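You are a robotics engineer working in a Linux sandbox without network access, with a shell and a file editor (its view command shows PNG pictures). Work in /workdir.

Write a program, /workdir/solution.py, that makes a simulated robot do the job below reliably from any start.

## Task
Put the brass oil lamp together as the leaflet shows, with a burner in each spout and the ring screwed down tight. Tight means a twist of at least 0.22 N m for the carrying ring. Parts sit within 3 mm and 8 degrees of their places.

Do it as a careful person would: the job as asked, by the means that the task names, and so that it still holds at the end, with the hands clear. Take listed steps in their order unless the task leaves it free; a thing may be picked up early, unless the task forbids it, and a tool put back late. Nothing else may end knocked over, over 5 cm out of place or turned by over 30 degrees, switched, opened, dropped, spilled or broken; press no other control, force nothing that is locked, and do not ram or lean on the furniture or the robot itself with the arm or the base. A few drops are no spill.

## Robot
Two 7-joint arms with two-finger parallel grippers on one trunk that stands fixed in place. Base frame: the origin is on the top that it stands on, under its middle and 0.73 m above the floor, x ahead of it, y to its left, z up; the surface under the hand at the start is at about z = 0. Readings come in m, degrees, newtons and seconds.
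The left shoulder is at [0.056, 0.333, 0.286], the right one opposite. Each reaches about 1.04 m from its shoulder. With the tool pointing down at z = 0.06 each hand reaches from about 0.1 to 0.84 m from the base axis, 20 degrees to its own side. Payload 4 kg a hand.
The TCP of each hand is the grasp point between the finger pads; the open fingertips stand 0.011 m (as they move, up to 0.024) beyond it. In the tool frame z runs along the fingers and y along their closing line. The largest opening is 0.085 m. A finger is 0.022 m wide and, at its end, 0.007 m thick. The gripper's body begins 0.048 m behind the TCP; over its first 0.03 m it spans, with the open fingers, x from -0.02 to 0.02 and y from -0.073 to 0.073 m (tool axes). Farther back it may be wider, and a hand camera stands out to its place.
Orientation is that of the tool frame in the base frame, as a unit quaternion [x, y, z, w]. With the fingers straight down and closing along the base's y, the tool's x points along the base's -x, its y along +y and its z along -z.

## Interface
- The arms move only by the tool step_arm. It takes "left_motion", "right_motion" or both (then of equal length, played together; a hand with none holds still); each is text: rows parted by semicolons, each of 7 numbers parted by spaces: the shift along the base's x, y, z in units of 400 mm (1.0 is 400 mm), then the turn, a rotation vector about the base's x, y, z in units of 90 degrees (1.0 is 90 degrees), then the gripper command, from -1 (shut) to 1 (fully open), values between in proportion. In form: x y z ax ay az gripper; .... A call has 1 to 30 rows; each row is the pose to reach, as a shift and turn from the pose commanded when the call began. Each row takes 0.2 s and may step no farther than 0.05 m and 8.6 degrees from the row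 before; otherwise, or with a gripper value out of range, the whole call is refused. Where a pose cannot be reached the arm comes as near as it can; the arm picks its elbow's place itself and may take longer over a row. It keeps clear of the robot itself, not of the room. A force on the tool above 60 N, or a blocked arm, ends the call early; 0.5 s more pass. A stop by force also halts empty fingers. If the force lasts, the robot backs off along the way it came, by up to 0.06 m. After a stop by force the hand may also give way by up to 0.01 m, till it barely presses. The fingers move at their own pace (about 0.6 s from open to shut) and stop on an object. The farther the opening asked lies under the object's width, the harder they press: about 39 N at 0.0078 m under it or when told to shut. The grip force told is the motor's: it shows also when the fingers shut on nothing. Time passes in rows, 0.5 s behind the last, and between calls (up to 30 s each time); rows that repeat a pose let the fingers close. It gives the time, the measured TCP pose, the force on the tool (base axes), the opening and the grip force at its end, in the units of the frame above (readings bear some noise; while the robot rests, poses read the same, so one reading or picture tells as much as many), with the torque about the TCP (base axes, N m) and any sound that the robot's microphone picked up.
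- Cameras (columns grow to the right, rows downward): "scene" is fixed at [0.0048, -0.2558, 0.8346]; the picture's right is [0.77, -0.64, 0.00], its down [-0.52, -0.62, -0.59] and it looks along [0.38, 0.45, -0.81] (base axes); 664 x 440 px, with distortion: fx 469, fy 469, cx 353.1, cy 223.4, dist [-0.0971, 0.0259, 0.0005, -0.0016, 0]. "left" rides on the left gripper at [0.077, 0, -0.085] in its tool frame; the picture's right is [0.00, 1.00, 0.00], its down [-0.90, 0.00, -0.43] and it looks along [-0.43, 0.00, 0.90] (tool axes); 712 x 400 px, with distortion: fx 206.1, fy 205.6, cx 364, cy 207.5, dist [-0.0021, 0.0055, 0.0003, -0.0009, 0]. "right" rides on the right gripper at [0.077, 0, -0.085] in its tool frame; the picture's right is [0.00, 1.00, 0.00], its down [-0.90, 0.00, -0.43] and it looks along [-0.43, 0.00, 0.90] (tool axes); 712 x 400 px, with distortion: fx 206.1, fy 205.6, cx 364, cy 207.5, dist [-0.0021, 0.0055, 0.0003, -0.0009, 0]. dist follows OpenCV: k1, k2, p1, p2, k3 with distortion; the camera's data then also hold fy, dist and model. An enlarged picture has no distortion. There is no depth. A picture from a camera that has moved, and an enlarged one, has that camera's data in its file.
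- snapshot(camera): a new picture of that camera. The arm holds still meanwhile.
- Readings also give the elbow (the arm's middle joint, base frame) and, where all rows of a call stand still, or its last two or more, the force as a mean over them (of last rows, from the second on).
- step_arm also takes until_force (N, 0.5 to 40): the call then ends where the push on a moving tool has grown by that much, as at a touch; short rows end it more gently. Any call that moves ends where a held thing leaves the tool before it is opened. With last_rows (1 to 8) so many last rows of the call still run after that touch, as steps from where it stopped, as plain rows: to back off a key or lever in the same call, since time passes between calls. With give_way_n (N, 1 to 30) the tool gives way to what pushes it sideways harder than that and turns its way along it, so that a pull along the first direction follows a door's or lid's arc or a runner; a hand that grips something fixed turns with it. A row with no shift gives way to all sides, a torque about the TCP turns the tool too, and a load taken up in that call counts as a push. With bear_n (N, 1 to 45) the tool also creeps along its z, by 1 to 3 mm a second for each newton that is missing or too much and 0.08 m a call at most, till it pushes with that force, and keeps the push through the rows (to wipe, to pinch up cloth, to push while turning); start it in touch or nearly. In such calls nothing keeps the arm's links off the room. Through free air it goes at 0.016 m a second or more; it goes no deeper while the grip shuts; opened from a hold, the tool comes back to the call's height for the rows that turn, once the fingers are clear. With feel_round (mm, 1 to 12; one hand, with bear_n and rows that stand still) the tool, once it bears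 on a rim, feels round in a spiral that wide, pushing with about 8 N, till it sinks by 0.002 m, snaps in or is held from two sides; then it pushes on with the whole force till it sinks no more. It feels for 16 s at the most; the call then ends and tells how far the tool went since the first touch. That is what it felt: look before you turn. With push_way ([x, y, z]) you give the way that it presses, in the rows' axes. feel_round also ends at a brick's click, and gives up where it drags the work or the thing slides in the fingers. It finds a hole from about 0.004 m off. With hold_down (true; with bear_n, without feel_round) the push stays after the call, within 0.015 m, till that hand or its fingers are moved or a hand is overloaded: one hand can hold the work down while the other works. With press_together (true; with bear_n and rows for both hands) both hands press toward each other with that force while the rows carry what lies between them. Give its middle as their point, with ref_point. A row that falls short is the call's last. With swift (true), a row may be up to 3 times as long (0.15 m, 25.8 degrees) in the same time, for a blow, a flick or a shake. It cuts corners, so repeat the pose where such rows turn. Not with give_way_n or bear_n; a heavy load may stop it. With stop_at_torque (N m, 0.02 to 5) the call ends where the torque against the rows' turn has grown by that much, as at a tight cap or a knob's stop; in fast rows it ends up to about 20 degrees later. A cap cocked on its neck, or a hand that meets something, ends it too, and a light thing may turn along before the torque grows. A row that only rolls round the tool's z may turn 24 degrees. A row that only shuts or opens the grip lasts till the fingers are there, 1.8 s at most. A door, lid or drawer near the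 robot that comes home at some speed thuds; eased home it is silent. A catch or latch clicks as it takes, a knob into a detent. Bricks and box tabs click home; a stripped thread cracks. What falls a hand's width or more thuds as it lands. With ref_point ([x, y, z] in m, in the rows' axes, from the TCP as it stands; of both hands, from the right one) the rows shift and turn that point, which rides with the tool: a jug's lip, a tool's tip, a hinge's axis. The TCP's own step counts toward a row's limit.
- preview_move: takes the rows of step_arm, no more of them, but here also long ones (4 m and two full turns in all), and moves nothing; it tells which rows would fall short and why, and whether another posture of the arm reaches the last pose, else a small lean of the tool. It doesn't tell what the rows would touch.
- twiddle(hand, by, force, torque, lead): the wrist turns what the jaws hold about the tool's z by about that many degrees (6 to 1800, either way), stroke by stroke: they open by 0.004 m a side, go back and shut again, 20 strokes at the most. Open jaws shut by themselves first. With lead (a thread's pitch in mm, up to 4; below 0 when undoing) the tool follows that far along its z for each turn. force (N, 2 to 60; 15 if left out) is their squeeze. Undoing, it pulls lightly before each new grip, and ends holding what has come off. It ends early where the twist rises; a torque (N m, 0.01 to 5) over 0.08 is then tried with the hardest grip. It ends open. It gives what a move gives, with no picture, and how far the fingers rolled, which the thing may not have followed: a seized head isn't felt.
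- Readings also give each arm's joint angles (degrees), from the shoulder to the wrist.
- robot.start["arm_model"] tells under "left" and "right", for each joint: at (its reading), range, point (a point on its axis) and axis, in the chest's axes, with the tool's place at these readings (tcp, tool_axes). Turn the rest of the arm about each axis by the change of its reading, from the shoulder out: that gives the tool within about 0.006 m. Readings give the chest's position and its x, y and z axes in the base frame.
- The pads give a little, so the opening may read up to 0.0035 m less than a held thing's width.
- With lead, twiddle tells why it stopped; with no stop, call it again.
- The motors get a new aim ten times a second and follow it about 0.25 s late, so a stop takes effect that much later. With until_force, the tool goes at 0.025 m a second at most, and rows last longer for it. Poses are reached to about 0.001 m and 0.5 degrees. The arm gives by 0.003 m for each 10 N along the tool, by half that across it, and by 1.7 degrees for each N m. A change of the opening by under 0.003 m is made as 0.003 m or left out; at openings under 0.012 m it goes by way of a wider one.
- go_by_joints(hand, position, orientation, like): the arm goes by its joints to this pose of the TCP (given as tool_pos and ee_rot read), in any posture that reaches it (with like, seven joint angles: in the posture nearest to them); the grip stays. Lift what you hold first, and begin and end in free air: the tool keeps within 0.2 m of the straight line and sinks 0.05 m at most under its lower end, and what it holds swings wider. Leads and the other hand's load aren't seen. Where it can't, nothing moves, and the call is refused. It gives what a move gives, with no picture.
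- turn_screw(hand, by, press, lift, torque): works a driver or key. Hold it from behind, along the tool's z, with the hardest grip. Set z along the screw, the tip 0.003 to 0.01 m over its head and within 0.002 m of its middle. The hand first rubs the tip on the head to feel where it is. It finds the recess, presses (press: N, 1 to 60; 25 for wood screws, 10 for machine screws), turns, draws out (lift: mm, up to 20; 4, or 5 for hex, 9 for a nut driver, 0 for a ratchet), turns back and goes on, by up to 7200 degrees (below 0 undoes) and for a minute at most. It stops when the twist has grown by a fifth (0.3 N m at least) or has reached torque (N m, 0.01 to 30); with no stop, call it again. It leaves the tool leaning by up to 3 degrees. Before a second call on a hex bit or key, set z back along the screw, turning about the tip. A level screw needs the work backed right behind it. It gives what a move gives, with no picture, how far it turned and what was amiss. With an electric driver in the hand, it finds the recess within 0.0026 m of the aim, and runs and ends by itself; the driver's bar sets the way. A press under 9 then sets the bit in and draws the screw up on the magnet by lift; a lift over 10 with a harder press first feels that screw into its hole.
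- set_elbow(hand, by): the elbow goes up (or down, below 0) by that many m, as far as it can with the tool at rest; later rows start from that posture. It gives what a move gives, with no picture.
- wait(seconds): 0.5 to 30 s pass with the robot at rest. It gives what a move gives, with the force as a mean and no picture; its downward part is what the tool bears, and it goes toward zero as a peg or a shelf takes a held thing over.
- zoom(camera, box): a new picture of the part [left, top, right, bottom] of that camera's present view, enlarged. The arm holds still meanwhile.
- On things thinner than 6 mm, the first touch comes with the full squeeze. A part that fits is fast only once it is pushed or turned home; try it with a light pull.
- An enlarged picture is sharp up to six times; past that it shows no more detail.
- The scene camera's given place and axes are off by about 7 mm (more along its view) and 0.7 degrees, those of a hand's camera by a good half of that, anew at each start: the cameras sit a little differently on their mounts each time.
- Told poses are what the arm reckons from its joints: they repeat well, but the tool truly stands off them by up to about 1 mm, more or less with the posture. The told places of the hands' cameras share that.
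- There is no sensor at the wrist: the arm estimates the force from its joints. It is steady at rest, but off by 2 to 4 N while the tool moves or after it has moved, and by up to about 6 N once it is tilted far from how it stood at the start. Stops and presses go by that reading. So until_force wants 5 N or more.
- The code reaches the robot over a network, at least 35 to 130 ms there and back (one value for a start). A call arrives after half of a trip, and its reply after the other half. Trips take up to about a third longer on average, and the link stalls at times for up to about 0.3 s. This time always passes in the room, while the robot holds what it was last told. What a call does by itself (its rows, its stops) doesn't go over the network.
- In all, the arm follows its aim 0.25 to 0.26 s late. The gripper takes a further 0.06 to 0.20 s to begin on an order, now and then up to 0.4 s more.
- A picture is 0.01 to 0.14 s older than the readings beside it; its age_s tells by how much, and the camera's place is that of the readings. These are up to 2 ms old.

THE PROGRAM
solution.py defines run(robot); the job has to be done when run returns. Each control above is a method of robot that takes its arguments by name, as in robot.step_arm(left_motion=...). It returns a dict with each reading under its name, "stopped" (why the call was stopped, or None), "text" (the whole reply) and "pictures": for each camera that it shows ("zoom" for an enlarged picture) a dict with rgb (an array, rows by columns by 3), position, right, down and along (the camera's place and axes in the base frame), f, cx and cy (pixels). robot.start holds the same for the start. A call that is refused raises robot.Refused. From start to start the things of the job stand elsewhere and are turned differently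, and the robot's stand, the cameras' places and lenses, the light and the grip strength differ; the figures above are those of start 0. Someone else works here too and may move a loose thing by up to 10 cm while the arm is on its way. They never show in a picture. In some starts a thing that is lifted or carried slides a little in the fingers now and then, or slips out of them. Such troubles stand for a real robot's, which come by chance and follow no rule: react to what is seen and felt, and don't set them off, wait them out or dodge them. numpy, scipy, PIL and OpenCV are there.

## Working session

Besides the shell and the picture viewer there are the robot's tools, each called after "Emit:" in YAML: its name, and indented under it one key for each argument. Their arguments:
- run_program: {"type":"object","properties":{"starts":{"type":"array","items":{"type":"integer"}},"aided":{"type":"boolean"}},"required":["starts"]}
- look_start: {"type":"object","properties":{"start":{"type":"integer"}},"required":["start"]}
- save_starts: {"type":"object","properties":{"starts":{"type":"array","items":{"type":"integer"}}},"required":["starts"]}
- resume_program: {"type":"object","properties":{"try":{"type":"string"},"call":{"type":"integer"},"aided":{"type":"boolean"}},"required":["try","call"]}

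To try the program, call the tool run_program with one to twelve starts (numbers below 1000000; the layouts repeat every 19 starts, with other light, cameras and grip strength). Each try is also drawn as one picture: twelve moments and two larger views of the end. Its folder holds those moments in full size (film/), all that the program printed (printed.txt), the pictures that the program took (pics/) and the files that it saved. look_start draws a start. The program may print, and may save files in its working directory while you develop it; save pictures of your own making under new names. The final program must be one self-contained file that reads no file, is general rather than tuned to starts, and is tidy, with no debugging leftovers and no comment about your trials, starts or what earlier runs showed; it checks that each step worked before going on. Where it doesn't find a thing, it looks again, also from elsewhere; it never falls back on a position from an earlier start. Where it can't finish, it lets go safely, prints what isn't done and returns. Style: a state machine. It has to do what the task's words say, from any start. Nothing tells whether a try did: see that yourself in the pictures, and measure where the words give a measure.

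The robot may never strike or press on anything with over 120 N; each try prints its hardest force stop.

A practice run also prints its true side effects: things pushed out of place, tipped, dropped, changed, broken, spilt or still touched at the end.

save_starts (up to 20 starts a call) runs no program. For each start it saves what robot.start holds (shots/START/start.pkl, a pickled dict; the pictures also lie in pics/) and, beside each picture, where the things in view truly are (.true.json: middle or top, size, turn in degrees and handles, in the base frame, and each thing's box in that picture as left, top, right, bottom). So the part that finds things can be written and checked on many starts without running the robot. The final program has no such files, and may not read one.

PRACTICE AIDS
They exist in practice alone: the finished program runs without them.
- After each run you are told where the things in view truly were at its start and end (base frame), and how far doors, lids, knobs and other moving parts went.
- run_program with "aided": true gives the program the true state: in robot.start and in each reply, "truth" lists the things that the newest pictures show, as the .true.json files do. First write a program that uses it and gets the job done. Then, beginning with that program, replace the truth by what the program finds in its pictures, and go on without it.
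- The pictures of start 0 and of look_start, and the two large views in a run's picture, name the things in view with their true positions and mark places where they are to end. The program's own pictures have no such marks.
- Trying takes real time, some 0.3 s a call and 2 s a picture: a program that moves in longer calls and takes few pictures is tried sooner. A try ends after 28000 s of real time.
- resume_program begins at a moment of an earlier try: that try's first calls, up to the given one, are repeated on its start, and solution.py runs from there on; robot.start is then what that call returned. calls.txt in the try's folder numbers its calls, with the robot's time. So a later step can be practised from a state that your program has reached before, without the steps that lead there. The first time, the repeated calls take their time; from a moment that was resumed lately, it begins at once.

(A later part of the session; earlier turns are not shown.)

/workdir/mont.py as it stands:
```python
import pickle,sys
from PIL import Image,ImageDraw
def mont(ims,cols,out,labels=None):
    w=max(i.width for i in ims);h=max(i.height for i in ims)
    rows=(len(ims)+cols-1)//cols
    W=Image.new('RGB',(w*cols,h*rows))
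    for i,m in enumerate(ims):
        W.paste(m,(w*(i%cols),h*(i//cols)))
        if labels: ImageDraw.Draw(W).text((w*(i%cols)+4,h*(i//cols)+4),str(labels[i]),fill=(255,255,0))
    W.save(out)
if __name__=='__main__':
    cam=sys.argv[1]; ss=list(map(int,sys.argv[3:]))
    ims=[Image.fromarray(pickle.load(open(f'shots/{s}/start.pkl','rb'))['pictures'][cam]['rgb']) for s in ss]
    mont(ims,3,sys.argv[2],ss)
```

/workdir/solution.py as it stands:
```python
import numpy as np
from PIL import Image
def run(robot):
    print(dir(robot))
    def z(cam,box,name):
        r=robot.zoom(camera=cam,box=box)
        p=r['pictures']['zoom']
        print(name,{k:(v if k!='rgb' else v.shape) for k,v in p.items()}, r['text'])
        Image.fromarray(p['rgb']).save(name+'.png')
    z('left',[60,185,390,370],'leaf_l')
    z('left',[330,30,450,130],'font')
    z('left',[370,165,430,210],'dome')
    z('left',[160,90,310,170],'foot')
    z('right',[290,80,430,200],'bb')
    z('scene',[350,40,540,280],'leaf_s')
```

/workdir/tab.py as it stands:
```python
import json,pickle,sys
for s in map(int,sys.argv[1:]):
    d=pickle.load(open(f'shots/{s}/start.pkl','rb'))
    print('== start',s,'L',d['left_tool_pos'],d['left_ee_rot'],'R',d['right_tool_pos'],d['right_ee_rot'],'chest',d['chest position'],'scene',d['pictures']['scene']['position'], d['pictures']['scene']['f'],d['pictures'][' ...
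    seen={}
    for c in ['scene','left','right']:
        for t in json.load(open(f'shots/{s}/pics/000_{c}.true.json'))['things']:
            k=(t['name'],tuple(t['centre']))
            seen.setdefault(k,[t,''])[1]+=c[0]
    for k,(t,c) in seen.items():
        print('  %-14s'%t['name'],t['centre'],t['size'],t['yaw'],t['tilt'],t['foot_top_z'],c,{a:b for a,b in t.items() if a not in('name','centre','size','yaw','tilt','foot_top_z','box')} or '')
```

View /tmp/a.png

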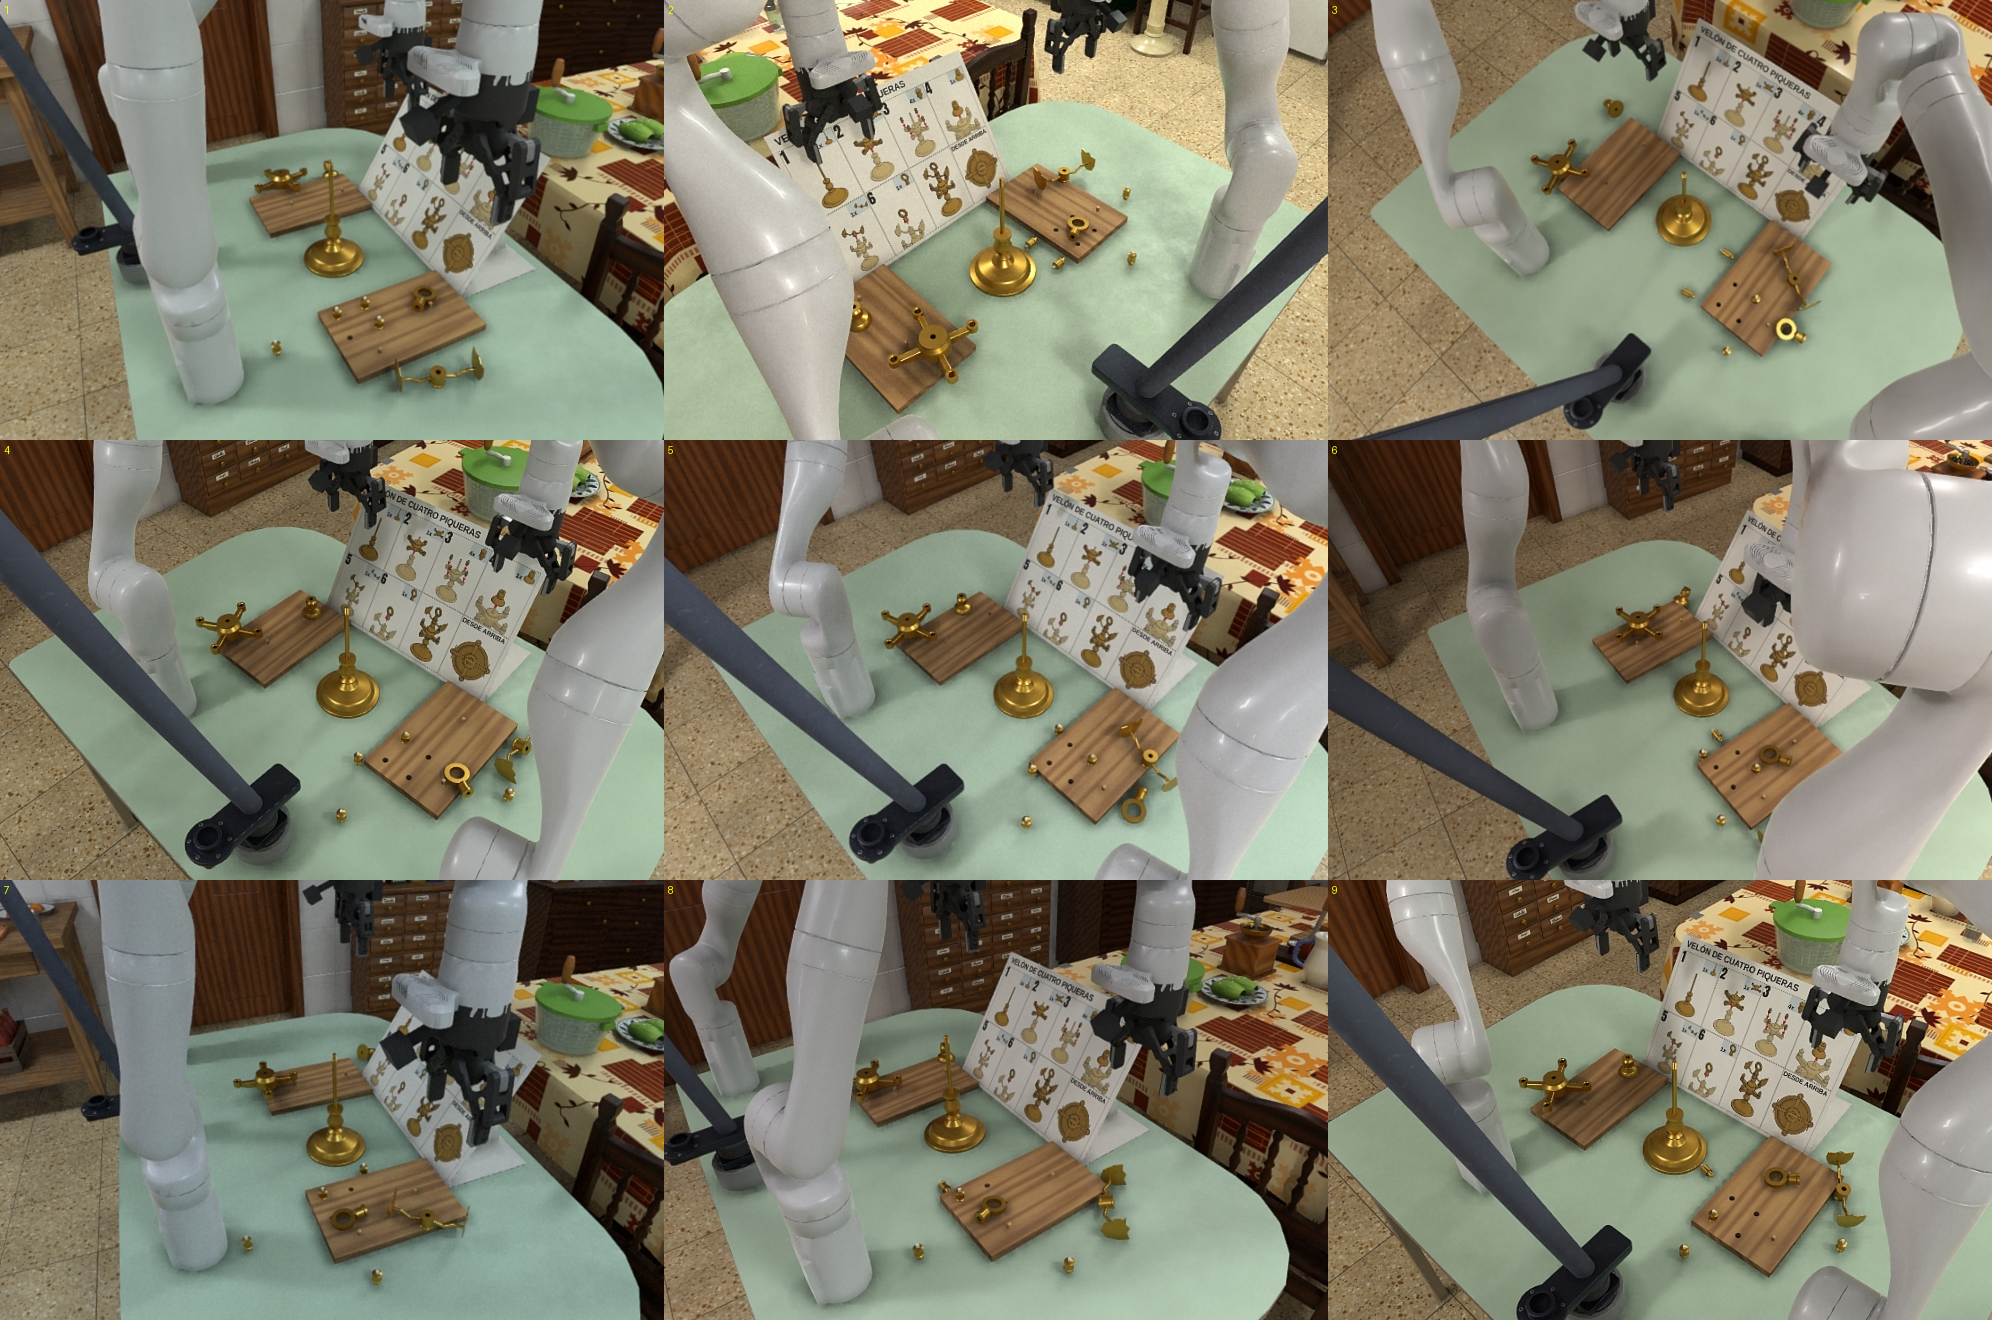

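View /tmp/b.png

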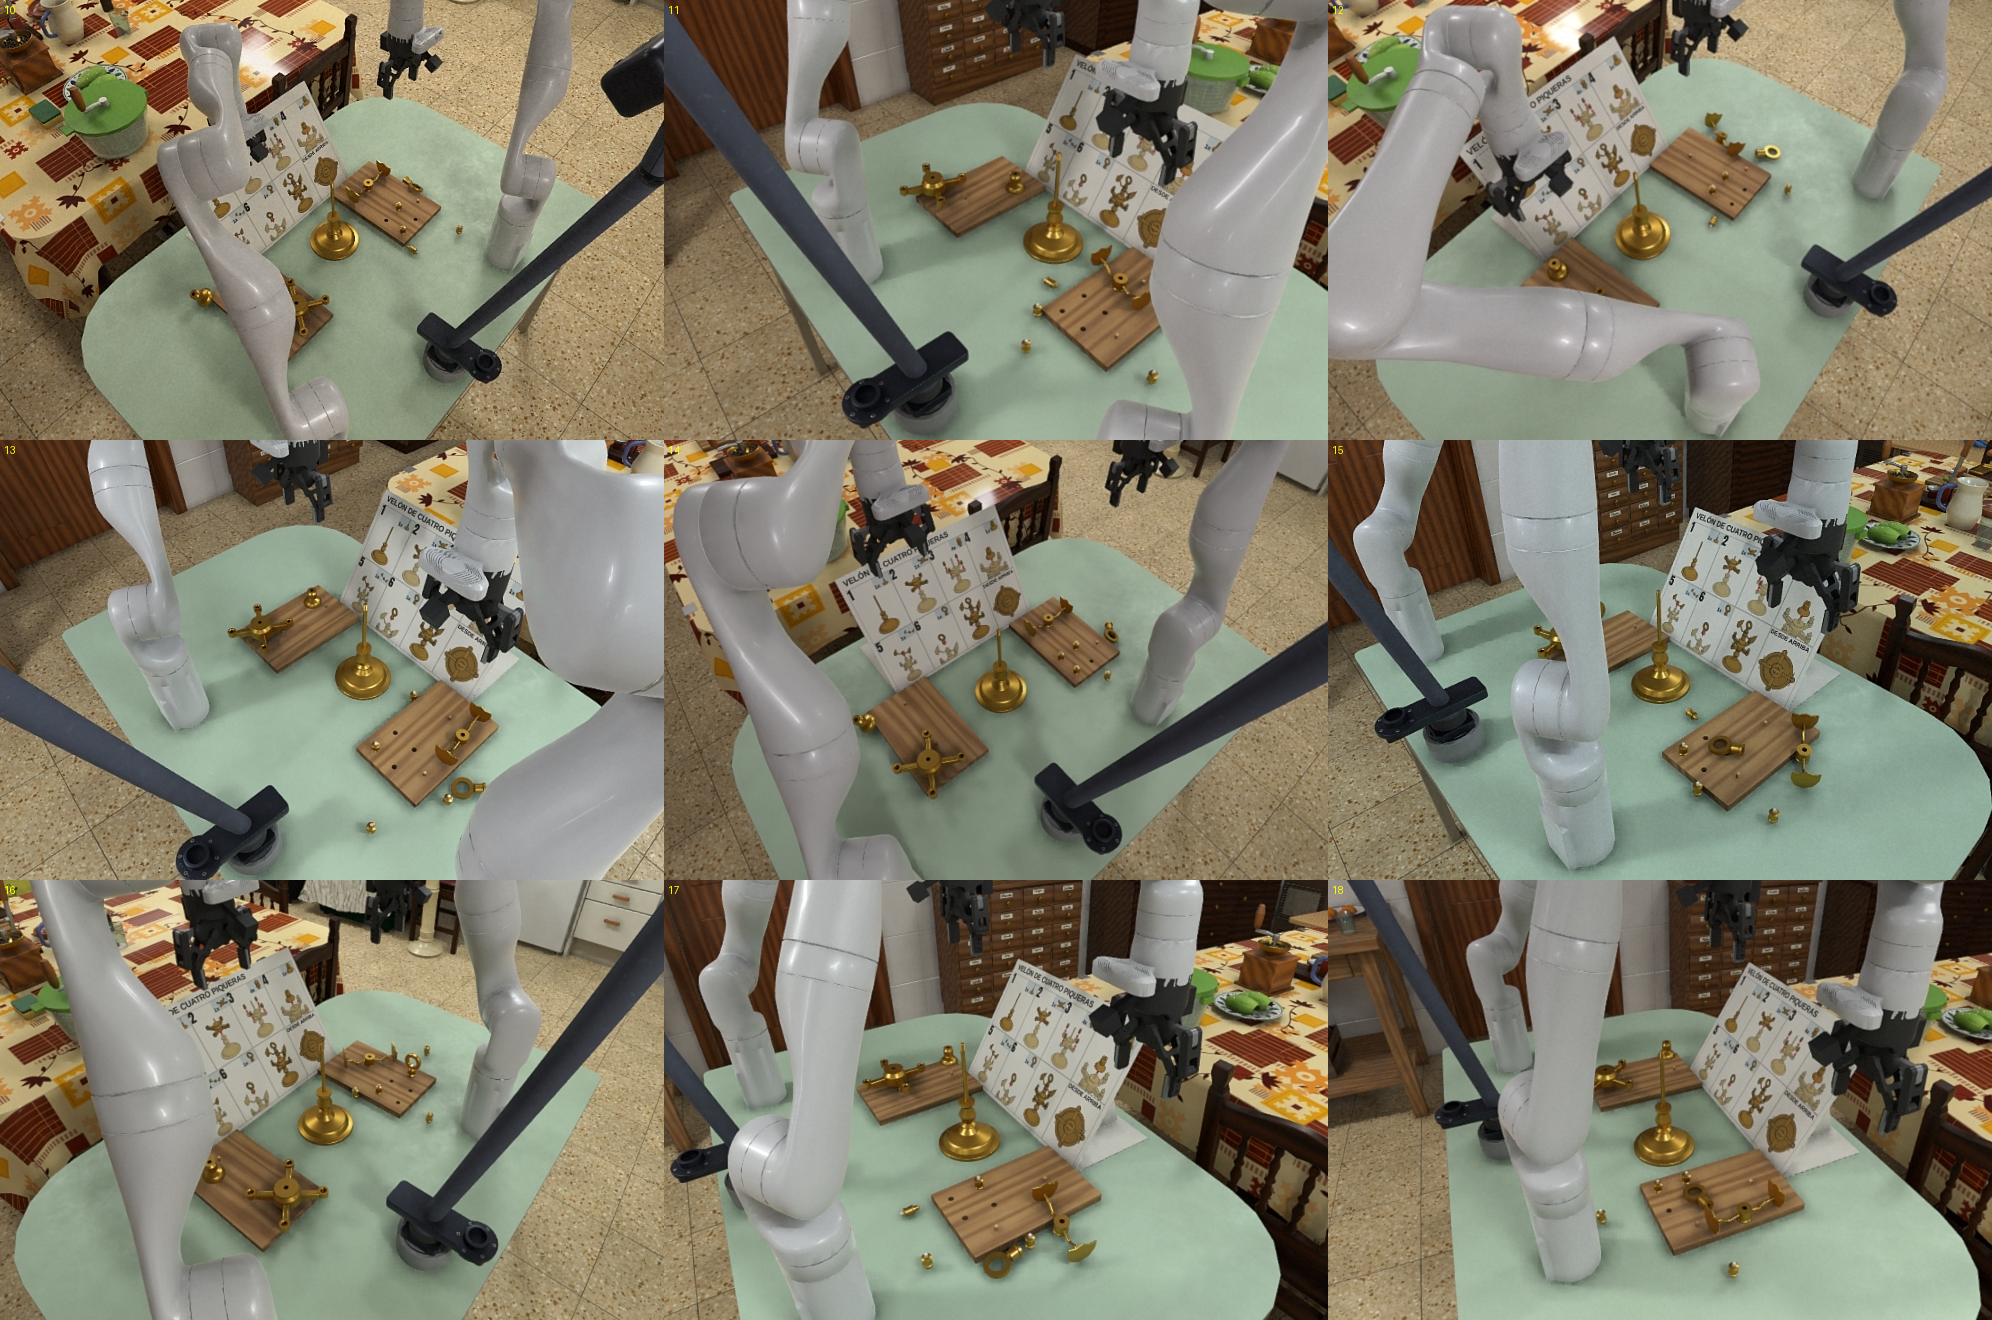

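View /tmp/c.png

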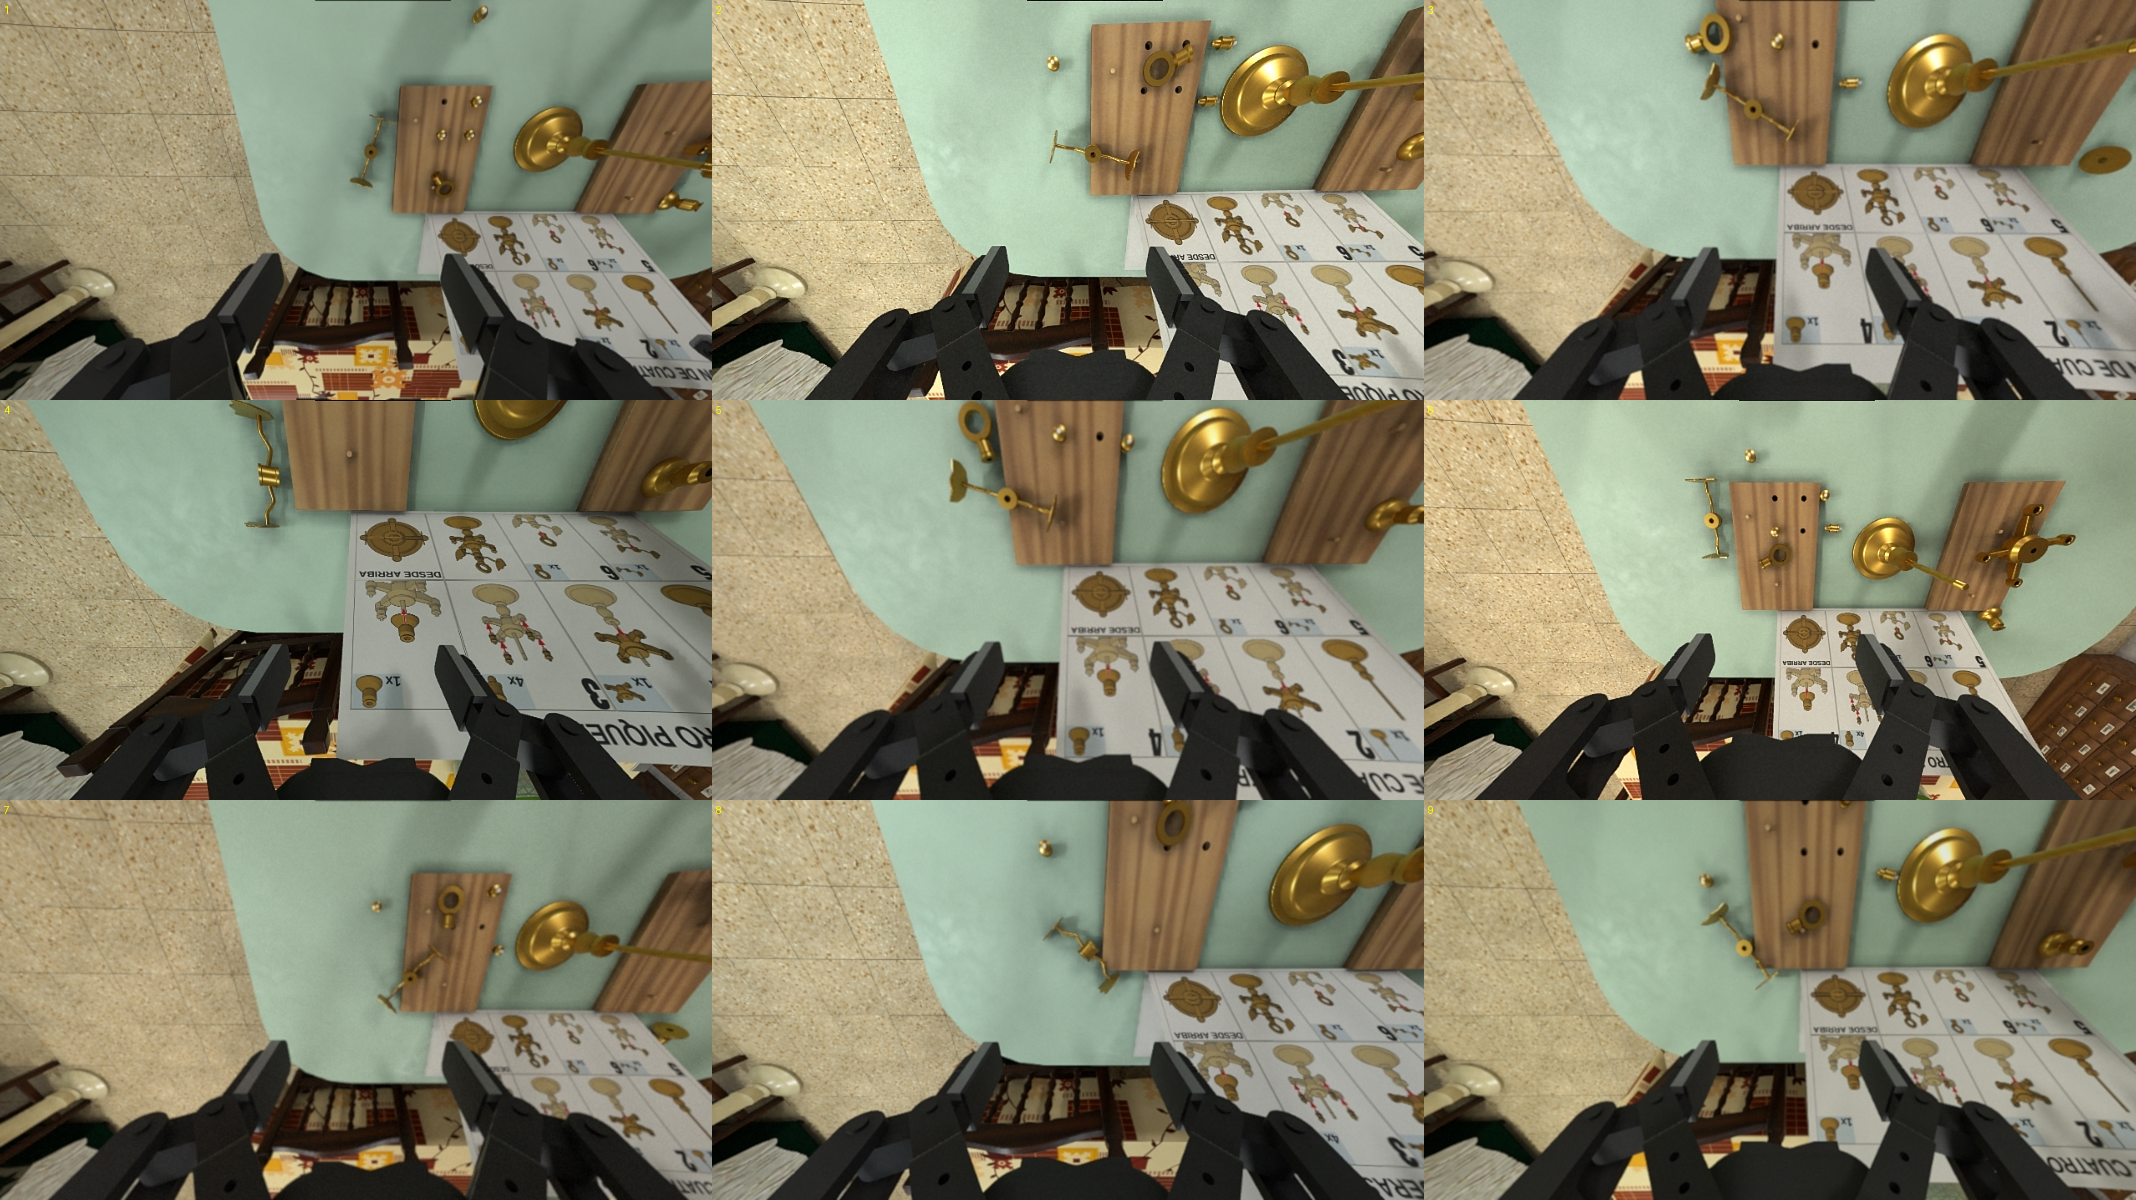

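```bash
mkdir -p /workdir/src; cd /workdir
cat > src/exp_base.py <<'E'
import numpy as np, pickle, time
from scipy.spatial.transform import Rotation as Rot
def pose(R,p):
    T=np.eye(4);T[:3,:3]=R;T[:3,3]=p;return T
def tool(r,h): return pose(Rot.from_quat(r[h+'_ee_rot']).as_matrix(),r[h+'_tool_pos'])
CAM=np.eye(4)
CAM[:3,0]=[0,1,0];CAM[:3,1]=[-0.9018,0,-0.4321];CAM[:3,2]=[-0.4321,0,0.9018];CAM[:3,3]=[0.077,0,-0.085]
def ori(az,tilt,roll):
    """tool z tilted by tilt toward azimuth az; roll 0: camera trails (below), 180: camera leads (on top)"""
    D=np.diag([-1.,1,-1])
    return (Rot.from_euler('z',az,degrees=True)*Rot.from_euler('y',-tilt,degrees=True)).as_matrix()@D@Rot.from_euler('z',roll,degrees=True).as_matrix()
class X:
    def __init__(s,robot):
        s.robot=robot;s.r=robot.start;s.cmd={h:tool(s.r,h) for h in('left','right')};s.g={'left':1,'right':1};s.pics=[]
    def move(s,h,T,g=None,step=0.045,hold=0,**kw):
        if g is None:g=s.g[h]
        s.g[h]=g
        A=s.cmd[h];d=T[:3,3]-A[:3,3];w=Rot.from_matrix(T[:3,:3]@A[:3,:3].T).as_rotvec(degrees=True)
        n=int(max(1,np.ceil(np.linalg.norm(d)/step),np.ceil(np.linalg.norm(w)/8)))
        assert n+hold<=30
        fr=[(i+1)/n for i in range(n)]+[1]*hold
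        rows='; '.join(' '.join('%.5f'%v for v in [*(d*f/0.4),*(w*f/90),g]) for f in fr)
        t=time.time()
        s.r=s.robot.step_arm(**{h+'_motion':rows},**kw)
        M=tool(s.r,h)
        s.cmd[h]=T.copy() if not s.r['stopped'] else M
        print('move',h,n,'err mm',np.round((M[:3,3]-T[:3,3])*1e3,1),'deg',np.round(Rot.from_matrix(M[:3,:3]@T[:3,:3].T).as_rotvec(degrees=True),2),s.r['stopped'],'q',s.r[h+'_joint angles'],'F',s.r[h+'_contact_force'],'w',s.r[h+'_width'],'%.1fs'%(time.time()-t),list(s.r.get('pictures',{})))
        return s.r
    def zoom(s,h,p,rad,name):
        C=tool(s.r,h)@CAM;q=np.linalg.inv(C)@np.r_[p,1]
        u=364+206*q[0]/q[2];v=207.5+206*q[1]/q[2];k=max(206*rad*np.linalg.norm(q[:3])/q[2]**2,30)
        box=[int(max(0,u-k)),int(max(0,v-k)),int(min(712,u+k)),int(min(400,v+k))]
        t=time.time()
        r=s.robot.zoom(camera=h,box=box);P=dict(r['pictures']['zoom']);P['name']=name;P['hand']=h;P['tool']=tool(s.r,h);P['truth']=r.get('truth');P['width']=s.r[h+'_width']
        print('zoom',name,box,r['text'][:10],'%.1fs'%(time.time()-t))
        s.pics.append(P);return P
    def view(s,h,p,R,dist,row=-15):
        """tool pose with orientation R from which p is seen at dist, row degrees below the optical axis"""
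        d=R@CAM[:3,:3]@np.array([0,np.sin(np.radians(row)),np.cos(np.radians(row))])
        return pose(R,np.array(p)-d*dist-R@CAM[:3,3])
    def save(s): pickle.dump(s.pics,open('views.pkl','wb'))
E
cat > src/e1.py <<'E'
import os
def run(robot):
    print(os.getcwd(), os.path.exists('/workdir/src/exp_base.py'))
    x=X(robot)
    tr={}
    for t in robot.start['truth']: tr.setdefault(t['name'],[]).append(t)
    print(robot.start['truth'][:2])
    b=np.array([0.213,0.008,0.008]); ring=np.array(tr['carrying ring'][0]['centre']); sh=np.array(tr['shade holder'][0]['centre'])
    r=x.move('right',x.view('right',b,ori(0,0,0),0.2,-25))
    print(r['text']); print({k:type(v) for k,v in r.items()})
    x.zoom('right',b,0.025,'burner_top')
    x.move('right',x.view('right',ring,ori(0,0,0),0.2,-25))
    x.zoom('right',ring,0.04,'ring_top')
    x.move('right',x.view('right',sh,ori(0,0,0),0.22,-25))
    x.zoom('right',sh,0.075,'shade_top')
    print(robot.preview_move(right_motion='0 0 0.2 0 0 1 1; 0 0 0.2 0 0 2 1; 0 0 0.2 0 0 3 1')['text'])
    r=robot.preview_move(right_motion='0 0 0.2 0 0 0 1');print(r)
    d=np.array(tr['font dome'][0]['centre']);f=np.array(tr['lamp font'][0]['centre'])
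    x.move('left',x.view('left',d,ori(0,0,0),0.2,-25))
    x.zoom('left',d,0.035,'dome_top')
    x.move('left',x.view('left',f,ori(0,0,0),0.25,-25))
    x.zoom('left',f,0.085,'font_top')
    x.save()
E
cat src/exp_base.py src/e1.py > solution.py
```

```text
(no output)
```

Emit:
run_program:
  starts: [3]
  aided: true

```text
start 3: the program ran to its end; ended at 9 s after 12 calls; force stops 0; side effects: none; picture: runs/003_start3/film.png
truly, at the start (base frame, m): lamp foot middle [0.337, 0.121, 0.111], turned -79.0 degrees; lamp font middle [0.249, 0.415, 0.025], turned -160.0 degrees; wick burner middle [0.335, -0.001, 0.008], turned -178.0 degrees; wick burner middle [0.171, -0.128, 0.017], turned -118.0 degrees; wick burner middle [0.213, 0.008, 0.008], turned 11.0 degrees; wick burner middle [0.29, -0.11, 0.023], turned -90.0 degrees; font dome middle [0.453, 0.447, 0.016], turned -154.0 degrees; shade holder middle [0.372, -0.147, 0.04], turned 59.0 degrees; carrying ring middle [0.283, -0.203, 0.017], turned -168.0 degrees; pegged board middle [0.335, 0.31, 0.013], turned -90.0 degrees; lamp leaflet middle [0.556, 0.1, 0.133], turned -90.0 degrees; burner board middle [0.335, -0.11, 0.013], turned -90.0 degrees
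truly, at the end (base frame, m): lamp foot middle [0.337, 0.121, 0.111], turned -79.0 degrees; lamp font middle [0.249, 0.415, 0.025], turned -160.0 degrees; wick burner middle [0.335, -0.001, 0.008], turned -178.0 degrees; wick burner middle [0.171, -0.128, 0.017], turned -118.0 degrees; wick burner middle [0.213, 0.008, 0.008], turned 11.0 degrees; wick burner middle [0.29, -0.11, 0.023], turned -90.0 degrees; font dome middle [0.453, 0.447, 0.016], turned -154.0 degrees; shade holder middle [0.372, -0.147, 0.04], turned 59.0 degrees; carrying ring middle [0.283, -0.203, 0.017], turned -168.0 degrees; burner board middle [0.335, -0.11, 0.013], turned -90.0 degrees; pegged board middle [0.335, 0.31, 0.013], turned -90.0 degrees; lamp leaflet middle [0.556, 0.1, 0.133], turned -90.0 degrees
2, 139.0] F [-1.1, -0.2, 0.4] w 0.0851 0.6s []
zoom shade_top [278, 27, 448, 197] 2.34 times 0.4s
right hand would fall short: row 1, 2, 3 (row 1: joint 6, 7 at its end (1 is at the shoulder); short by 0.004 m and 4.0 degrees; another posture of the arm reaches the last pose)
{'stopped': None, 'text': 'every row is in reach', 'every row is in reach': '', 'truth': [{'name': 'lamp foot', 'centre': [0.337, 0.121, 0.111], 'size': [0.124, 0.124, 0.222], 'yaw': -79.0, 'tilt': 0, 'foot_top_z': [0.0, 0.222]}, {'name': 'lamp font', 'centre': [0.249, 0.415, 0.025], 'size': [0.152, 0.152, 0.046], 'yaw': -160.0, 'tilt': 7, 'foot_top_z': [-0.01, 0.06]}, {'name': 'wick burner', 'centre': [0.335, -0.001, 0.008], 'size': [0.016, 0.016, 0.034], 'yaw': -178.0, 'tilt': 90, 'foot_top_z': [-0.002, 0.017]}, {'name': 'wick burner', 'centre': [0.171, -0.128, 0.017], 'size': [0.016, 0.016, 0.034], 'yaw': -118.0, 'tilt': 0, 'foot_top_z': [0.0, 0.034]}, {'name': 'wick burner', 'centre': [0.213, 0.008, 0.008],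 'size': [0.016, 0.016, 0.034], 'yaw': 11.0, 'tilt': 90, 'foot_top_z': [-0.002, 0.017]}, {'name': 'wick burner', 'centre': [0.29, -0.11, 0.023], 'size': [0.016, 0.016, 0.034], 'yaw': -90.0, 'tilt': 0, 'foot_top_z': [0.006, 0.04]}, {'name': 'font dome', 'centre': [0.453, 0.447, 0.016], 'size': [0.044, 0.044, 0.04], 'yaw': -154.0, 'tilt': 106, 'foot_top_z': [-0.017, 0.049]}, {'name': 'shade holder', 'centre': [0.372, -0.147, 0.04], 'size': [0.13, 0.048, 0.048], 'yaw': 59.0, 'tilt': 0, 'foot_top_z': [0.016, 0.064]}, {'name': 'carrying ring', 'centre': [0.283, -0.203, 0.017], 'size': [0.044, 0.021, 0.063], 'yaw': -168.0, 'tilt': 77, 'foot_top_z': [-0.001, 0.035]}, {'name': 'burner board', 'centre': [0.335, -0.11, 0.013], 'size': [0.16, 0.25, 0.026], 'yaw': -90.0, 'tilt': 0, 'foot_top_z': [0.0, 0.026]}, {'name': 'lamp leaflet', 'centre': [0.556, 0.1, 0.133], 'size': [0.42, 0.193, 0.265], 'yaw': -90.0, 'tilt': 0, 'foot_top_z': [0.0, 0.265]}, {'name': 'pegged board', 'centre': [0.335, 0.31, 0.013], 'size': [0.16, 0.25, 0.026], 'yaw': -90.0, 'tilt': 0, 'foot_top_z': [0.0, 0.026]}], 'pictures': {}}
move left 5 err mm [ 0.5  0.  -0.3] deg [-0.11  0.    0.11] None q [-51.1, 56.4, -71.9, 92.5, 55.5, 73.5, 149.2] F [0.6, -0.5, 1.5] w 0.0851 0.8s []
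zoom dome_top [320, 66, 408, 154] 4.51 times 0.4s
move left 5 err mm [1.2 0.  0.6] deg [-0.11  0.    0.11] None q [-80.6, 40.2, -96.2, 123.7, 43.6, 68.4, 143.2] F [0.5, -0.4, 0.9] w 0.0851 1.0s []
zoom font_top [278, 24, 449, 195] 2.32 times 0.4s
```

```bash
ls /workdir/runs/*3/ /workdir/runs/*3/pics
```

```text
/workdir/runs/003_start3/:
calls.txt
film
film.png
pics
printed.txt
solution.py
views.pkl

/workdir/runs/003_start3/pics:
000_left.json
000_left.png
000_right.json
000_right.png
000_scene.json
000_scene.png
002_zoom.json
002_zoom.png
004_zoom.json
004_zoom.png
006_zoom.json
006_zoom.png
011_zoom.json
011_zoom.png
013_zoom.json
013_zoom.png
```

```bash
cd /workdir; cut -c1-260 runs/003_start3/printed.txt | head -32; cat > vw.py <<'E'
import pickle,sys
from PIL import Image
from mont import mont
V=pickle.load(open(sys.argv[1]+'/views.pkl','rb'))
idx=list(map(int,sys.argv[3:])) or range(len(V))
cols=int(sys.argv[2])
mont([Image.fromarray(V[i]['rgb']) for i in idx],cols,'/tmp/a.png',['%d %s'%(i,V[i]['name']) for i in idx])
E
python3 vw.py runs/003_start3 2
```

```text
/workdir/runs/003_start3 True
[{'name': 'lamp foot', 'centre': [0.337, 0.121, 0.111], 'size': [0.124, 0.124, 0.222], 'yaw': -79.0, 'tilt': 0, 'foot_top_z': [0.0, 0.222]}, {'name': 'lamp font', 'centre': [0.249, 0.415, 0.025], 'size': [0.152, 0.152, 0.046], 'yaw': -160.0, 'tilt': 7, 'foot_t
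move right 6 err mm [-0.1  0.6 -0.8] deg [-0.11  0.   -0.11] None q [35.7, 30.5, -28.5, 108.6, 19.8, 45.8, 105.1] F [0.2, -1.6, 1.2] w 0.0851 0.9s []
time_s: 1.9
left_tool_pos: [0.4342, 0.3272, 0.2768]
left_ee_rot: [-0.001, 1.0, -0.001, 0.001]
left_contact_force: [0.0, 0.0, 0.0]
left_ft_torque: [0.01, 0.0, 0.0]
left_width: 0.0851
left_gripper_force: 0.2
left_joint angles: [-52.8, 37.4, -88.4, 98.4, 37.8, 82.3, 138.9]
left_elbow: [0.2021, 0.537, 0.6242]
right_tool_pos: [0.2878, 0.0086, 0.1222]
right_ee_rot: [0.001, 1.0, -0.001, 0.0]
right_contact_force: [0.2, -1.6, 1.2]
right_ft_torque: [0.38, -0.07, -0.28]
right_width: 0.0851
right_gripper_force: 0.1
right_joint angles: [35.7, 30.5, -28.5, 108.6, 19.8, 45.8, 105.1]
right_elbow: [0.2347, -0.2119, 0.65]
right joints allow a turn about the tool's z of: [360.0, -110.0]
chest position: [0.0001, -0.0001, 0.2858]
chest axes: [[1.0, 0.0, 0.0], [0.0, 1.0, 0.0], [0.0, 0.0, 1.0]]
{'stopped': <class 'NoneType'>, 'text': <class 'str'>, 'time_s': <class 'float'>, 'left_tool_pos': <class 'list'>, 'left_ee_rot': <class 'list'>, 'left_contact_force': <class 'list'>, 'left_ft_torque': <class 'list'>, 'left_width': <class 'float'>, 'left_gripp
zoom burner_top [331, 80, 394, 143] 6.29 times 0.4s
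move right 5 err mm [-0.   0.4  0.2] deg [ 0.23  0.   -0.11] None q [-1.4, 20.7, -30.6, 122.8, 16.0, 40.2, 140.1] F [0.8, 0.3, 0.5] w 0.0851 0.8s []
zoom ring_top [312, 61, 412, 161] 3.97 times 0.4s
move right 3 err mm [-0.1  0.7  0. ] deg [0.   0.23 0.  ] None q [3.9, 28.0, -30.6, 100.5, 16.6, 56.2, 139.0] F [-1.1, -0.2, 0.4] w 0.0851 0.6s []
zoom shade_top [278, 27, 448, 197] 2.34 times 0.4s
right hand would fall short: row 1, 2, 3 (row 1: joint 6, 7 at its end (1 is at the shoulder); short by 0.004 m and 4.0 degrees; another posture of the arm reaches the last pose)
{'stopped': None, 'text': 'every row is in reach', 'every row is in reach': '', 'truth': [{'name': 'lamp foot', 'centre': [0.337, 0.121, 0.111], 'size': [0.124, 0.124, 0.222], 'yaw': -79.0, 'tilt': 0, 'foot_top_z': [0.0, 0.222]}, {'name': 'lamp font', 'centre'
move left 5 err mm [ 0.5  0.  -0.3] deg [-0.11  0.    0.11] None q [-51.1, 56.4, -71.9, 92.5, 55.5, 73.5, 149.2] F [0.6, -0.5, 1.5] w 0.0851 0.8s []
```

View /tmp/a.png

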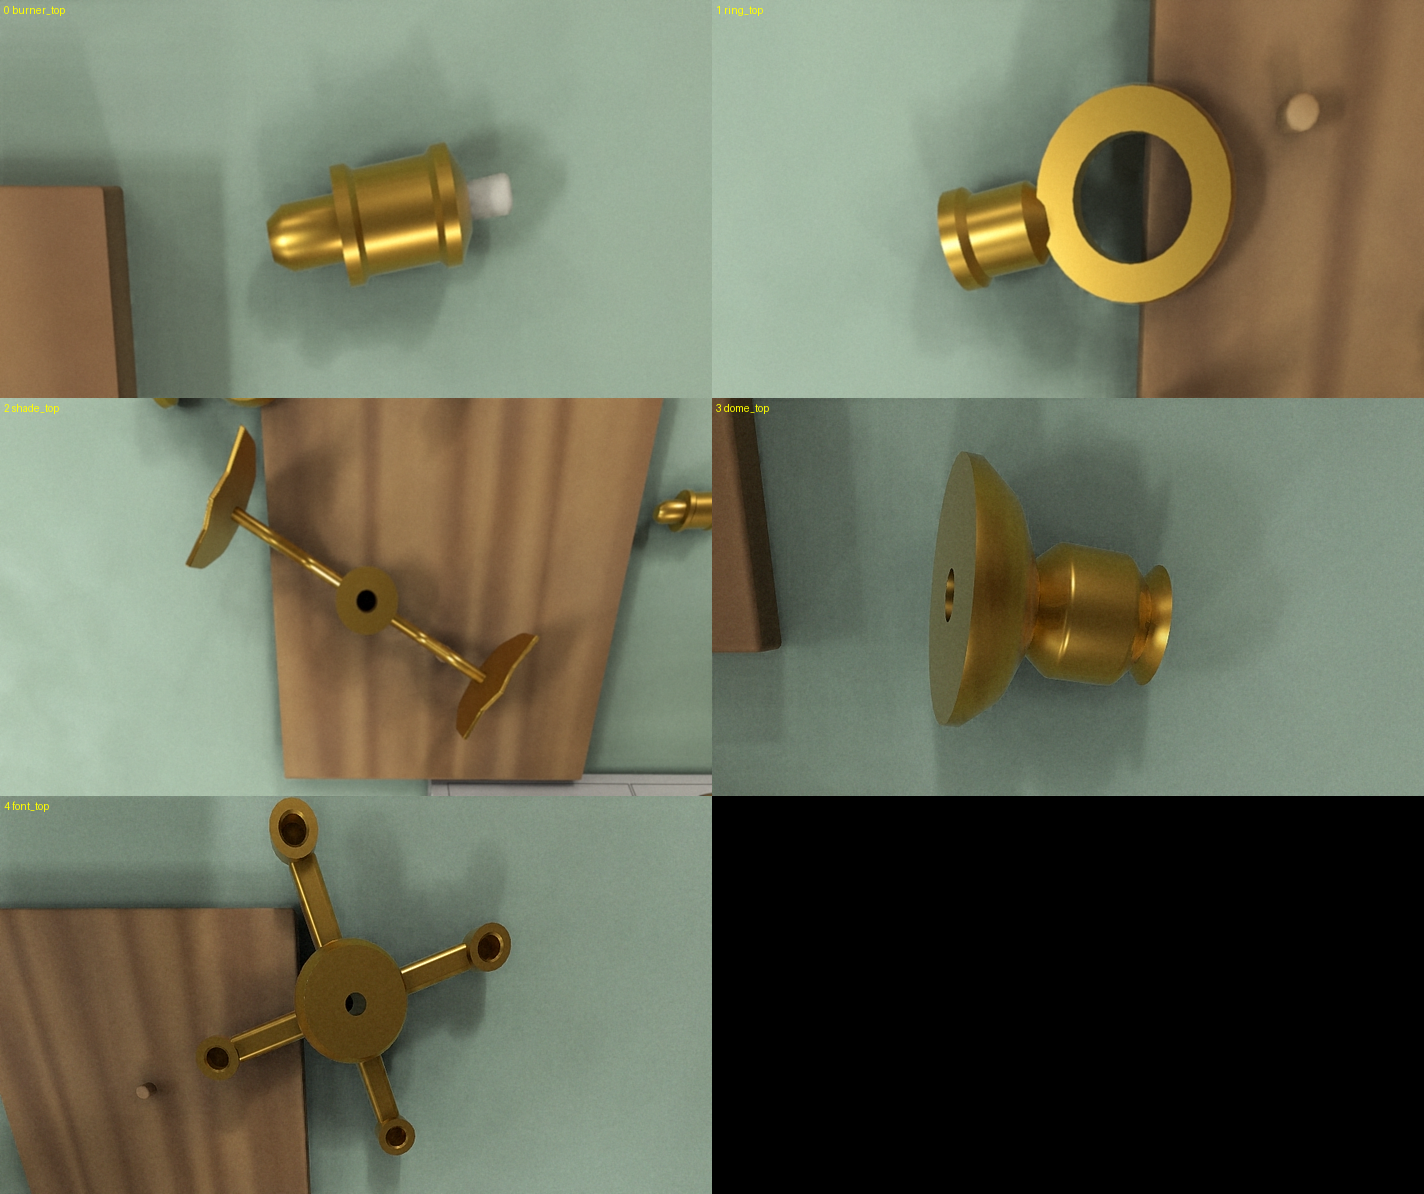

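```bash
cd /workdir; cat > /tmp/k.py <<'E'
import pickle,numpy as np
from scipy.spatial.transform import Rotation as Rot
np.set_printoptions(precision=4,suppress=True,linewidth=160)
for s in (0,7):
  d=pickle.load(open(f'shots/{s}/start.pkl','rb'))
  for h in('left','right'):
    m=d['arm_model'][h];P=np.array(m['point']);A=np.array(m['axis']);at=np.array(m['at'])
    R=np.eye(3);t=np.zeros(3);P0=[];A0=[]
    for i in range(7):
        P0.append(R@P[i]+t);A0.append(R@A[i])
        Ri=Rot.from_rotvec(A[i]/np.linalg.norm(A[i])*np.radians(-at[i])).as_matrix()
        t=R@(P[i]-Ri@P[i])+t;R=R@Ri
    print(s,h,at);print(np.c_[P0,A0]);print(R@m['tcp']+t);print((R@np.array(m['tool_axes']).T).T.ravel())
for s in range(19):
  d=pickle.load(open(f'shots/{s}/start.pkl','rb'));print(s,d['left_joint angles'],d['right_joint angles'])
E
python3 /tmp/k.py
```

```text
0 left [-55.4   36.06 -95.72  89.62  35.94  93.6  141.05]
[[ 0.06    0.33   -0.1283  0.      0.     -1.    ]
 [ 0.0601  0.3354 -0.     -0.0001  1.      0.    ]
 [ 0.06    0.3418  0.2104 -0.     -0.      1.    ]
 [ 0.06    0.3354  0.4207 -0.      1.     -0.    ]
 [ 0.06    0.329   0.6292 -0.      0.0001  1.    ]
 [ 0.0599  0.3288  0.7351  0.      1.     -0.0001]
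 [ 0.0599  0.3287  0.9026 -0.0001  0.0001  1.    ]]
[0.0599 0.3287 1.0446]
[-1.     -0.     -0.0001  0.     -1.      0.0001 -0.0001  0.0001  1.    ]
0 right [ 31.37  15.08 -12.96  85.74   3.52  79.54 135.49]
[[ 0.06   -0.33   -0.1283  0.      0.      1.    ]
 [ 0.06   -0.3354 -0.      0.      0.9999  0.    ]
 [ 0.0599 -0.3418  0.2104  0.0001 -0.     -1.    ]
 [ 0.0599 -0.3354  0.4208 -0.      1.      0.    ]
 [ 0.0599 -0.329   0.6293  0.0001  0.0001 -1.    ]
 [ 0.0598 -0.3289  0.7352 -0.      1.      0.    ]
 [ 0.0599 -0.3287  0.9027  0.0001  0.     -1.    ]]
[ 0.0599 -0.3287  1.0447]
[-1.     -0.0001 -0.0001  0.0001 -1.     -0.     -0.0001 -0.      1.    ]
7 left [ 32.34  30.61 -15.2   55.69   7.69  94.57 135.09]
[[ 0.06    0.33   -0.1283  0.      0.     -1.    ]
 [ 0.06    0.3354  0.     -0.      1.      0.    ]
 [ 0.06    0.3417  0.2104 -0.     -0.      1.    ]
 [ 0.06    0.3354  0.4208  0.      1.      0.    ]
 [ 0.06    0.329   0.6292 -0.0001 -0.0001  1.    ]
 [ 0.06    0.3288  0.7351  0.      1.0001  0.0001]
 [ 0.06    0.3286  0.9025 -0.0001 -0.0001  1.    ]]
[0.06   0.3286 1.0446]
[-1.      0.0001 -0.0001 -0.0001 -1.     -0.0001 -0.0001 -0.0001  1.    ]
7 right [  -7.73    9.41   26.79   93.37   -4.21   78.21 -144.93]
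[[ 0.06   -0.33   -0.1283  0.      0.      1.    ]
 [ 0.06   -0.3353 -0.      0.0001  1.      0.    ]
 [ 0.06   -0.3418  0.2104  0.     -0.     -1.0001]
 [ 0.0599 -0.3354  0.4208  0.      1.     -0.    ]
 [ 0.0599 -0.329   0.6293  0.0001 -0.0001 -1.    ]
 [ 0.0599 -0.3288  0.7353  0.      1.0001 -0.    ]
 [ 0.0599 -0.3286  0.9028  0.      0.     -1.    ]]
[ 0.0599 -0.3286  1.0448]
[-1.      0.     -0.      0.     -1.     -0.0001 -0.     -0.      1.    ]
0 [-55.4, 36.1, -95.7, 89.6, 35.9, 93.6, 141.1] [31.4, 15.1, -13.0, 85.7, 3.5, 79.5, 135.5]
1 [41.5, 48.2, 4.3, 36.6, -3.3, 95.3, 141.1] [1.0, 6.3, 34.5, 91.5, -3.7, 83.5, -146.1]
2 [10.9, 35.2, -29.6, 68.1, 16.7, 80.8, 141.4] [42.4, 19.8, 63.7, 97.0, -18.3, 74.6, -155.2]
3 [-52.8, 37.4, -88.4, 98.4, 37.8, 82.3, 138.9] [11.8, 24.3, -29.5, 82.6, 12.0, 76.3, 138.0]
4 [-9.3, 21.7, -28.4, 91.0, 10.8, 70.0, 158.9] [11.2, 35.4, -28.6, 69.8, 16.4, 78.7, 141.5]
5 [-36.4, 43.2, -73.8, 79.7, 41.2, 86.6, 145.2] [12.7, 24.9, -28.4, 84.4, 12.0, 73.8, 138.0]
6 [7.6, 16.0, 31.1, 86.5, -8.3, 79.8, -155.9] [40.6, 16.3, -3.0, 80.3, 0.7, 83.5, 136.5]
7 [32.3, 30.6, -15.2, 55.7, 7.7, 94.6, 135.1] [-7.7, 9.4, 26.8, 93.4, -4.2, 78.2, -144.9]
8 [44.8, 35.9, 0.3, 45.3, 0.0, 98.8, 135.4] [11.9, 26.4, 48.6, 86.1, -20.0, 76.6, -141.6]
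9 [122.8, -34.1, 72.9, 101.3, 32.4, 90.0, 126.8] [0.9, 21.8, -37.8, 88.0, 13.7, 74.8, 139.6]
10 [17.8, 37.1, -24.3, 61.0, 14.4, 84.6, 141.0] [117.8, -38.6, 77.7, 96.2, 37.7, 92.7, 138.8]
11 [-38.5, 25.0, -68.1, 83.6, 23.1, 86.7, 151.0] [33.6, 15.8, -10.6, 86.0, 2.8, 78.4, 135.7]
12 [134.8, -50.3, 81.0, 97.8, 49.6, 91.9, 123.5] [2.0, 21.9, -37.9, 85.2, 13.6, 77.6, 139.2]
13 [117.1, -41.2, 75.0, 97.6, 39.6, 93.9, 136.5] [24.7, 12.5, -17.7, 87.6, 3.8, 80.6, 137.4]
14 [32.2, 27.8, -10.6, 59.6, 5.0, 92.9, 138.6] [-1.9, 5.1, 30.5, 95.5, -2.7, 80.1, -147.3]
15 [41.1, 31.3, 0.0, 53.3, 0.0, 95.4, 138.9] [36.7, 7.8, 61.5, 100.2, -7.1, 76.1, -153.7]
16 [35.4, 31.7, -11.9, 53.3, 6.3, 95.4, 135.1] [47.7, 22.6, 89.5, 98.1, -22.8, 82.2, -135.0]
17 [28.0, 26.8, -15.5, 61.8, 6.9, 92.1, 138.3] [30.5, 29.5, 62.8, 85.9, -26.4, 80.5, -146.4]
18 [45.7, 35.4, 3.4, 46.2, -2.0, 98.4, 136.8] [13.1, 17.4, 45.3, 94.3, -12.8, 73.6, -145.5]
```

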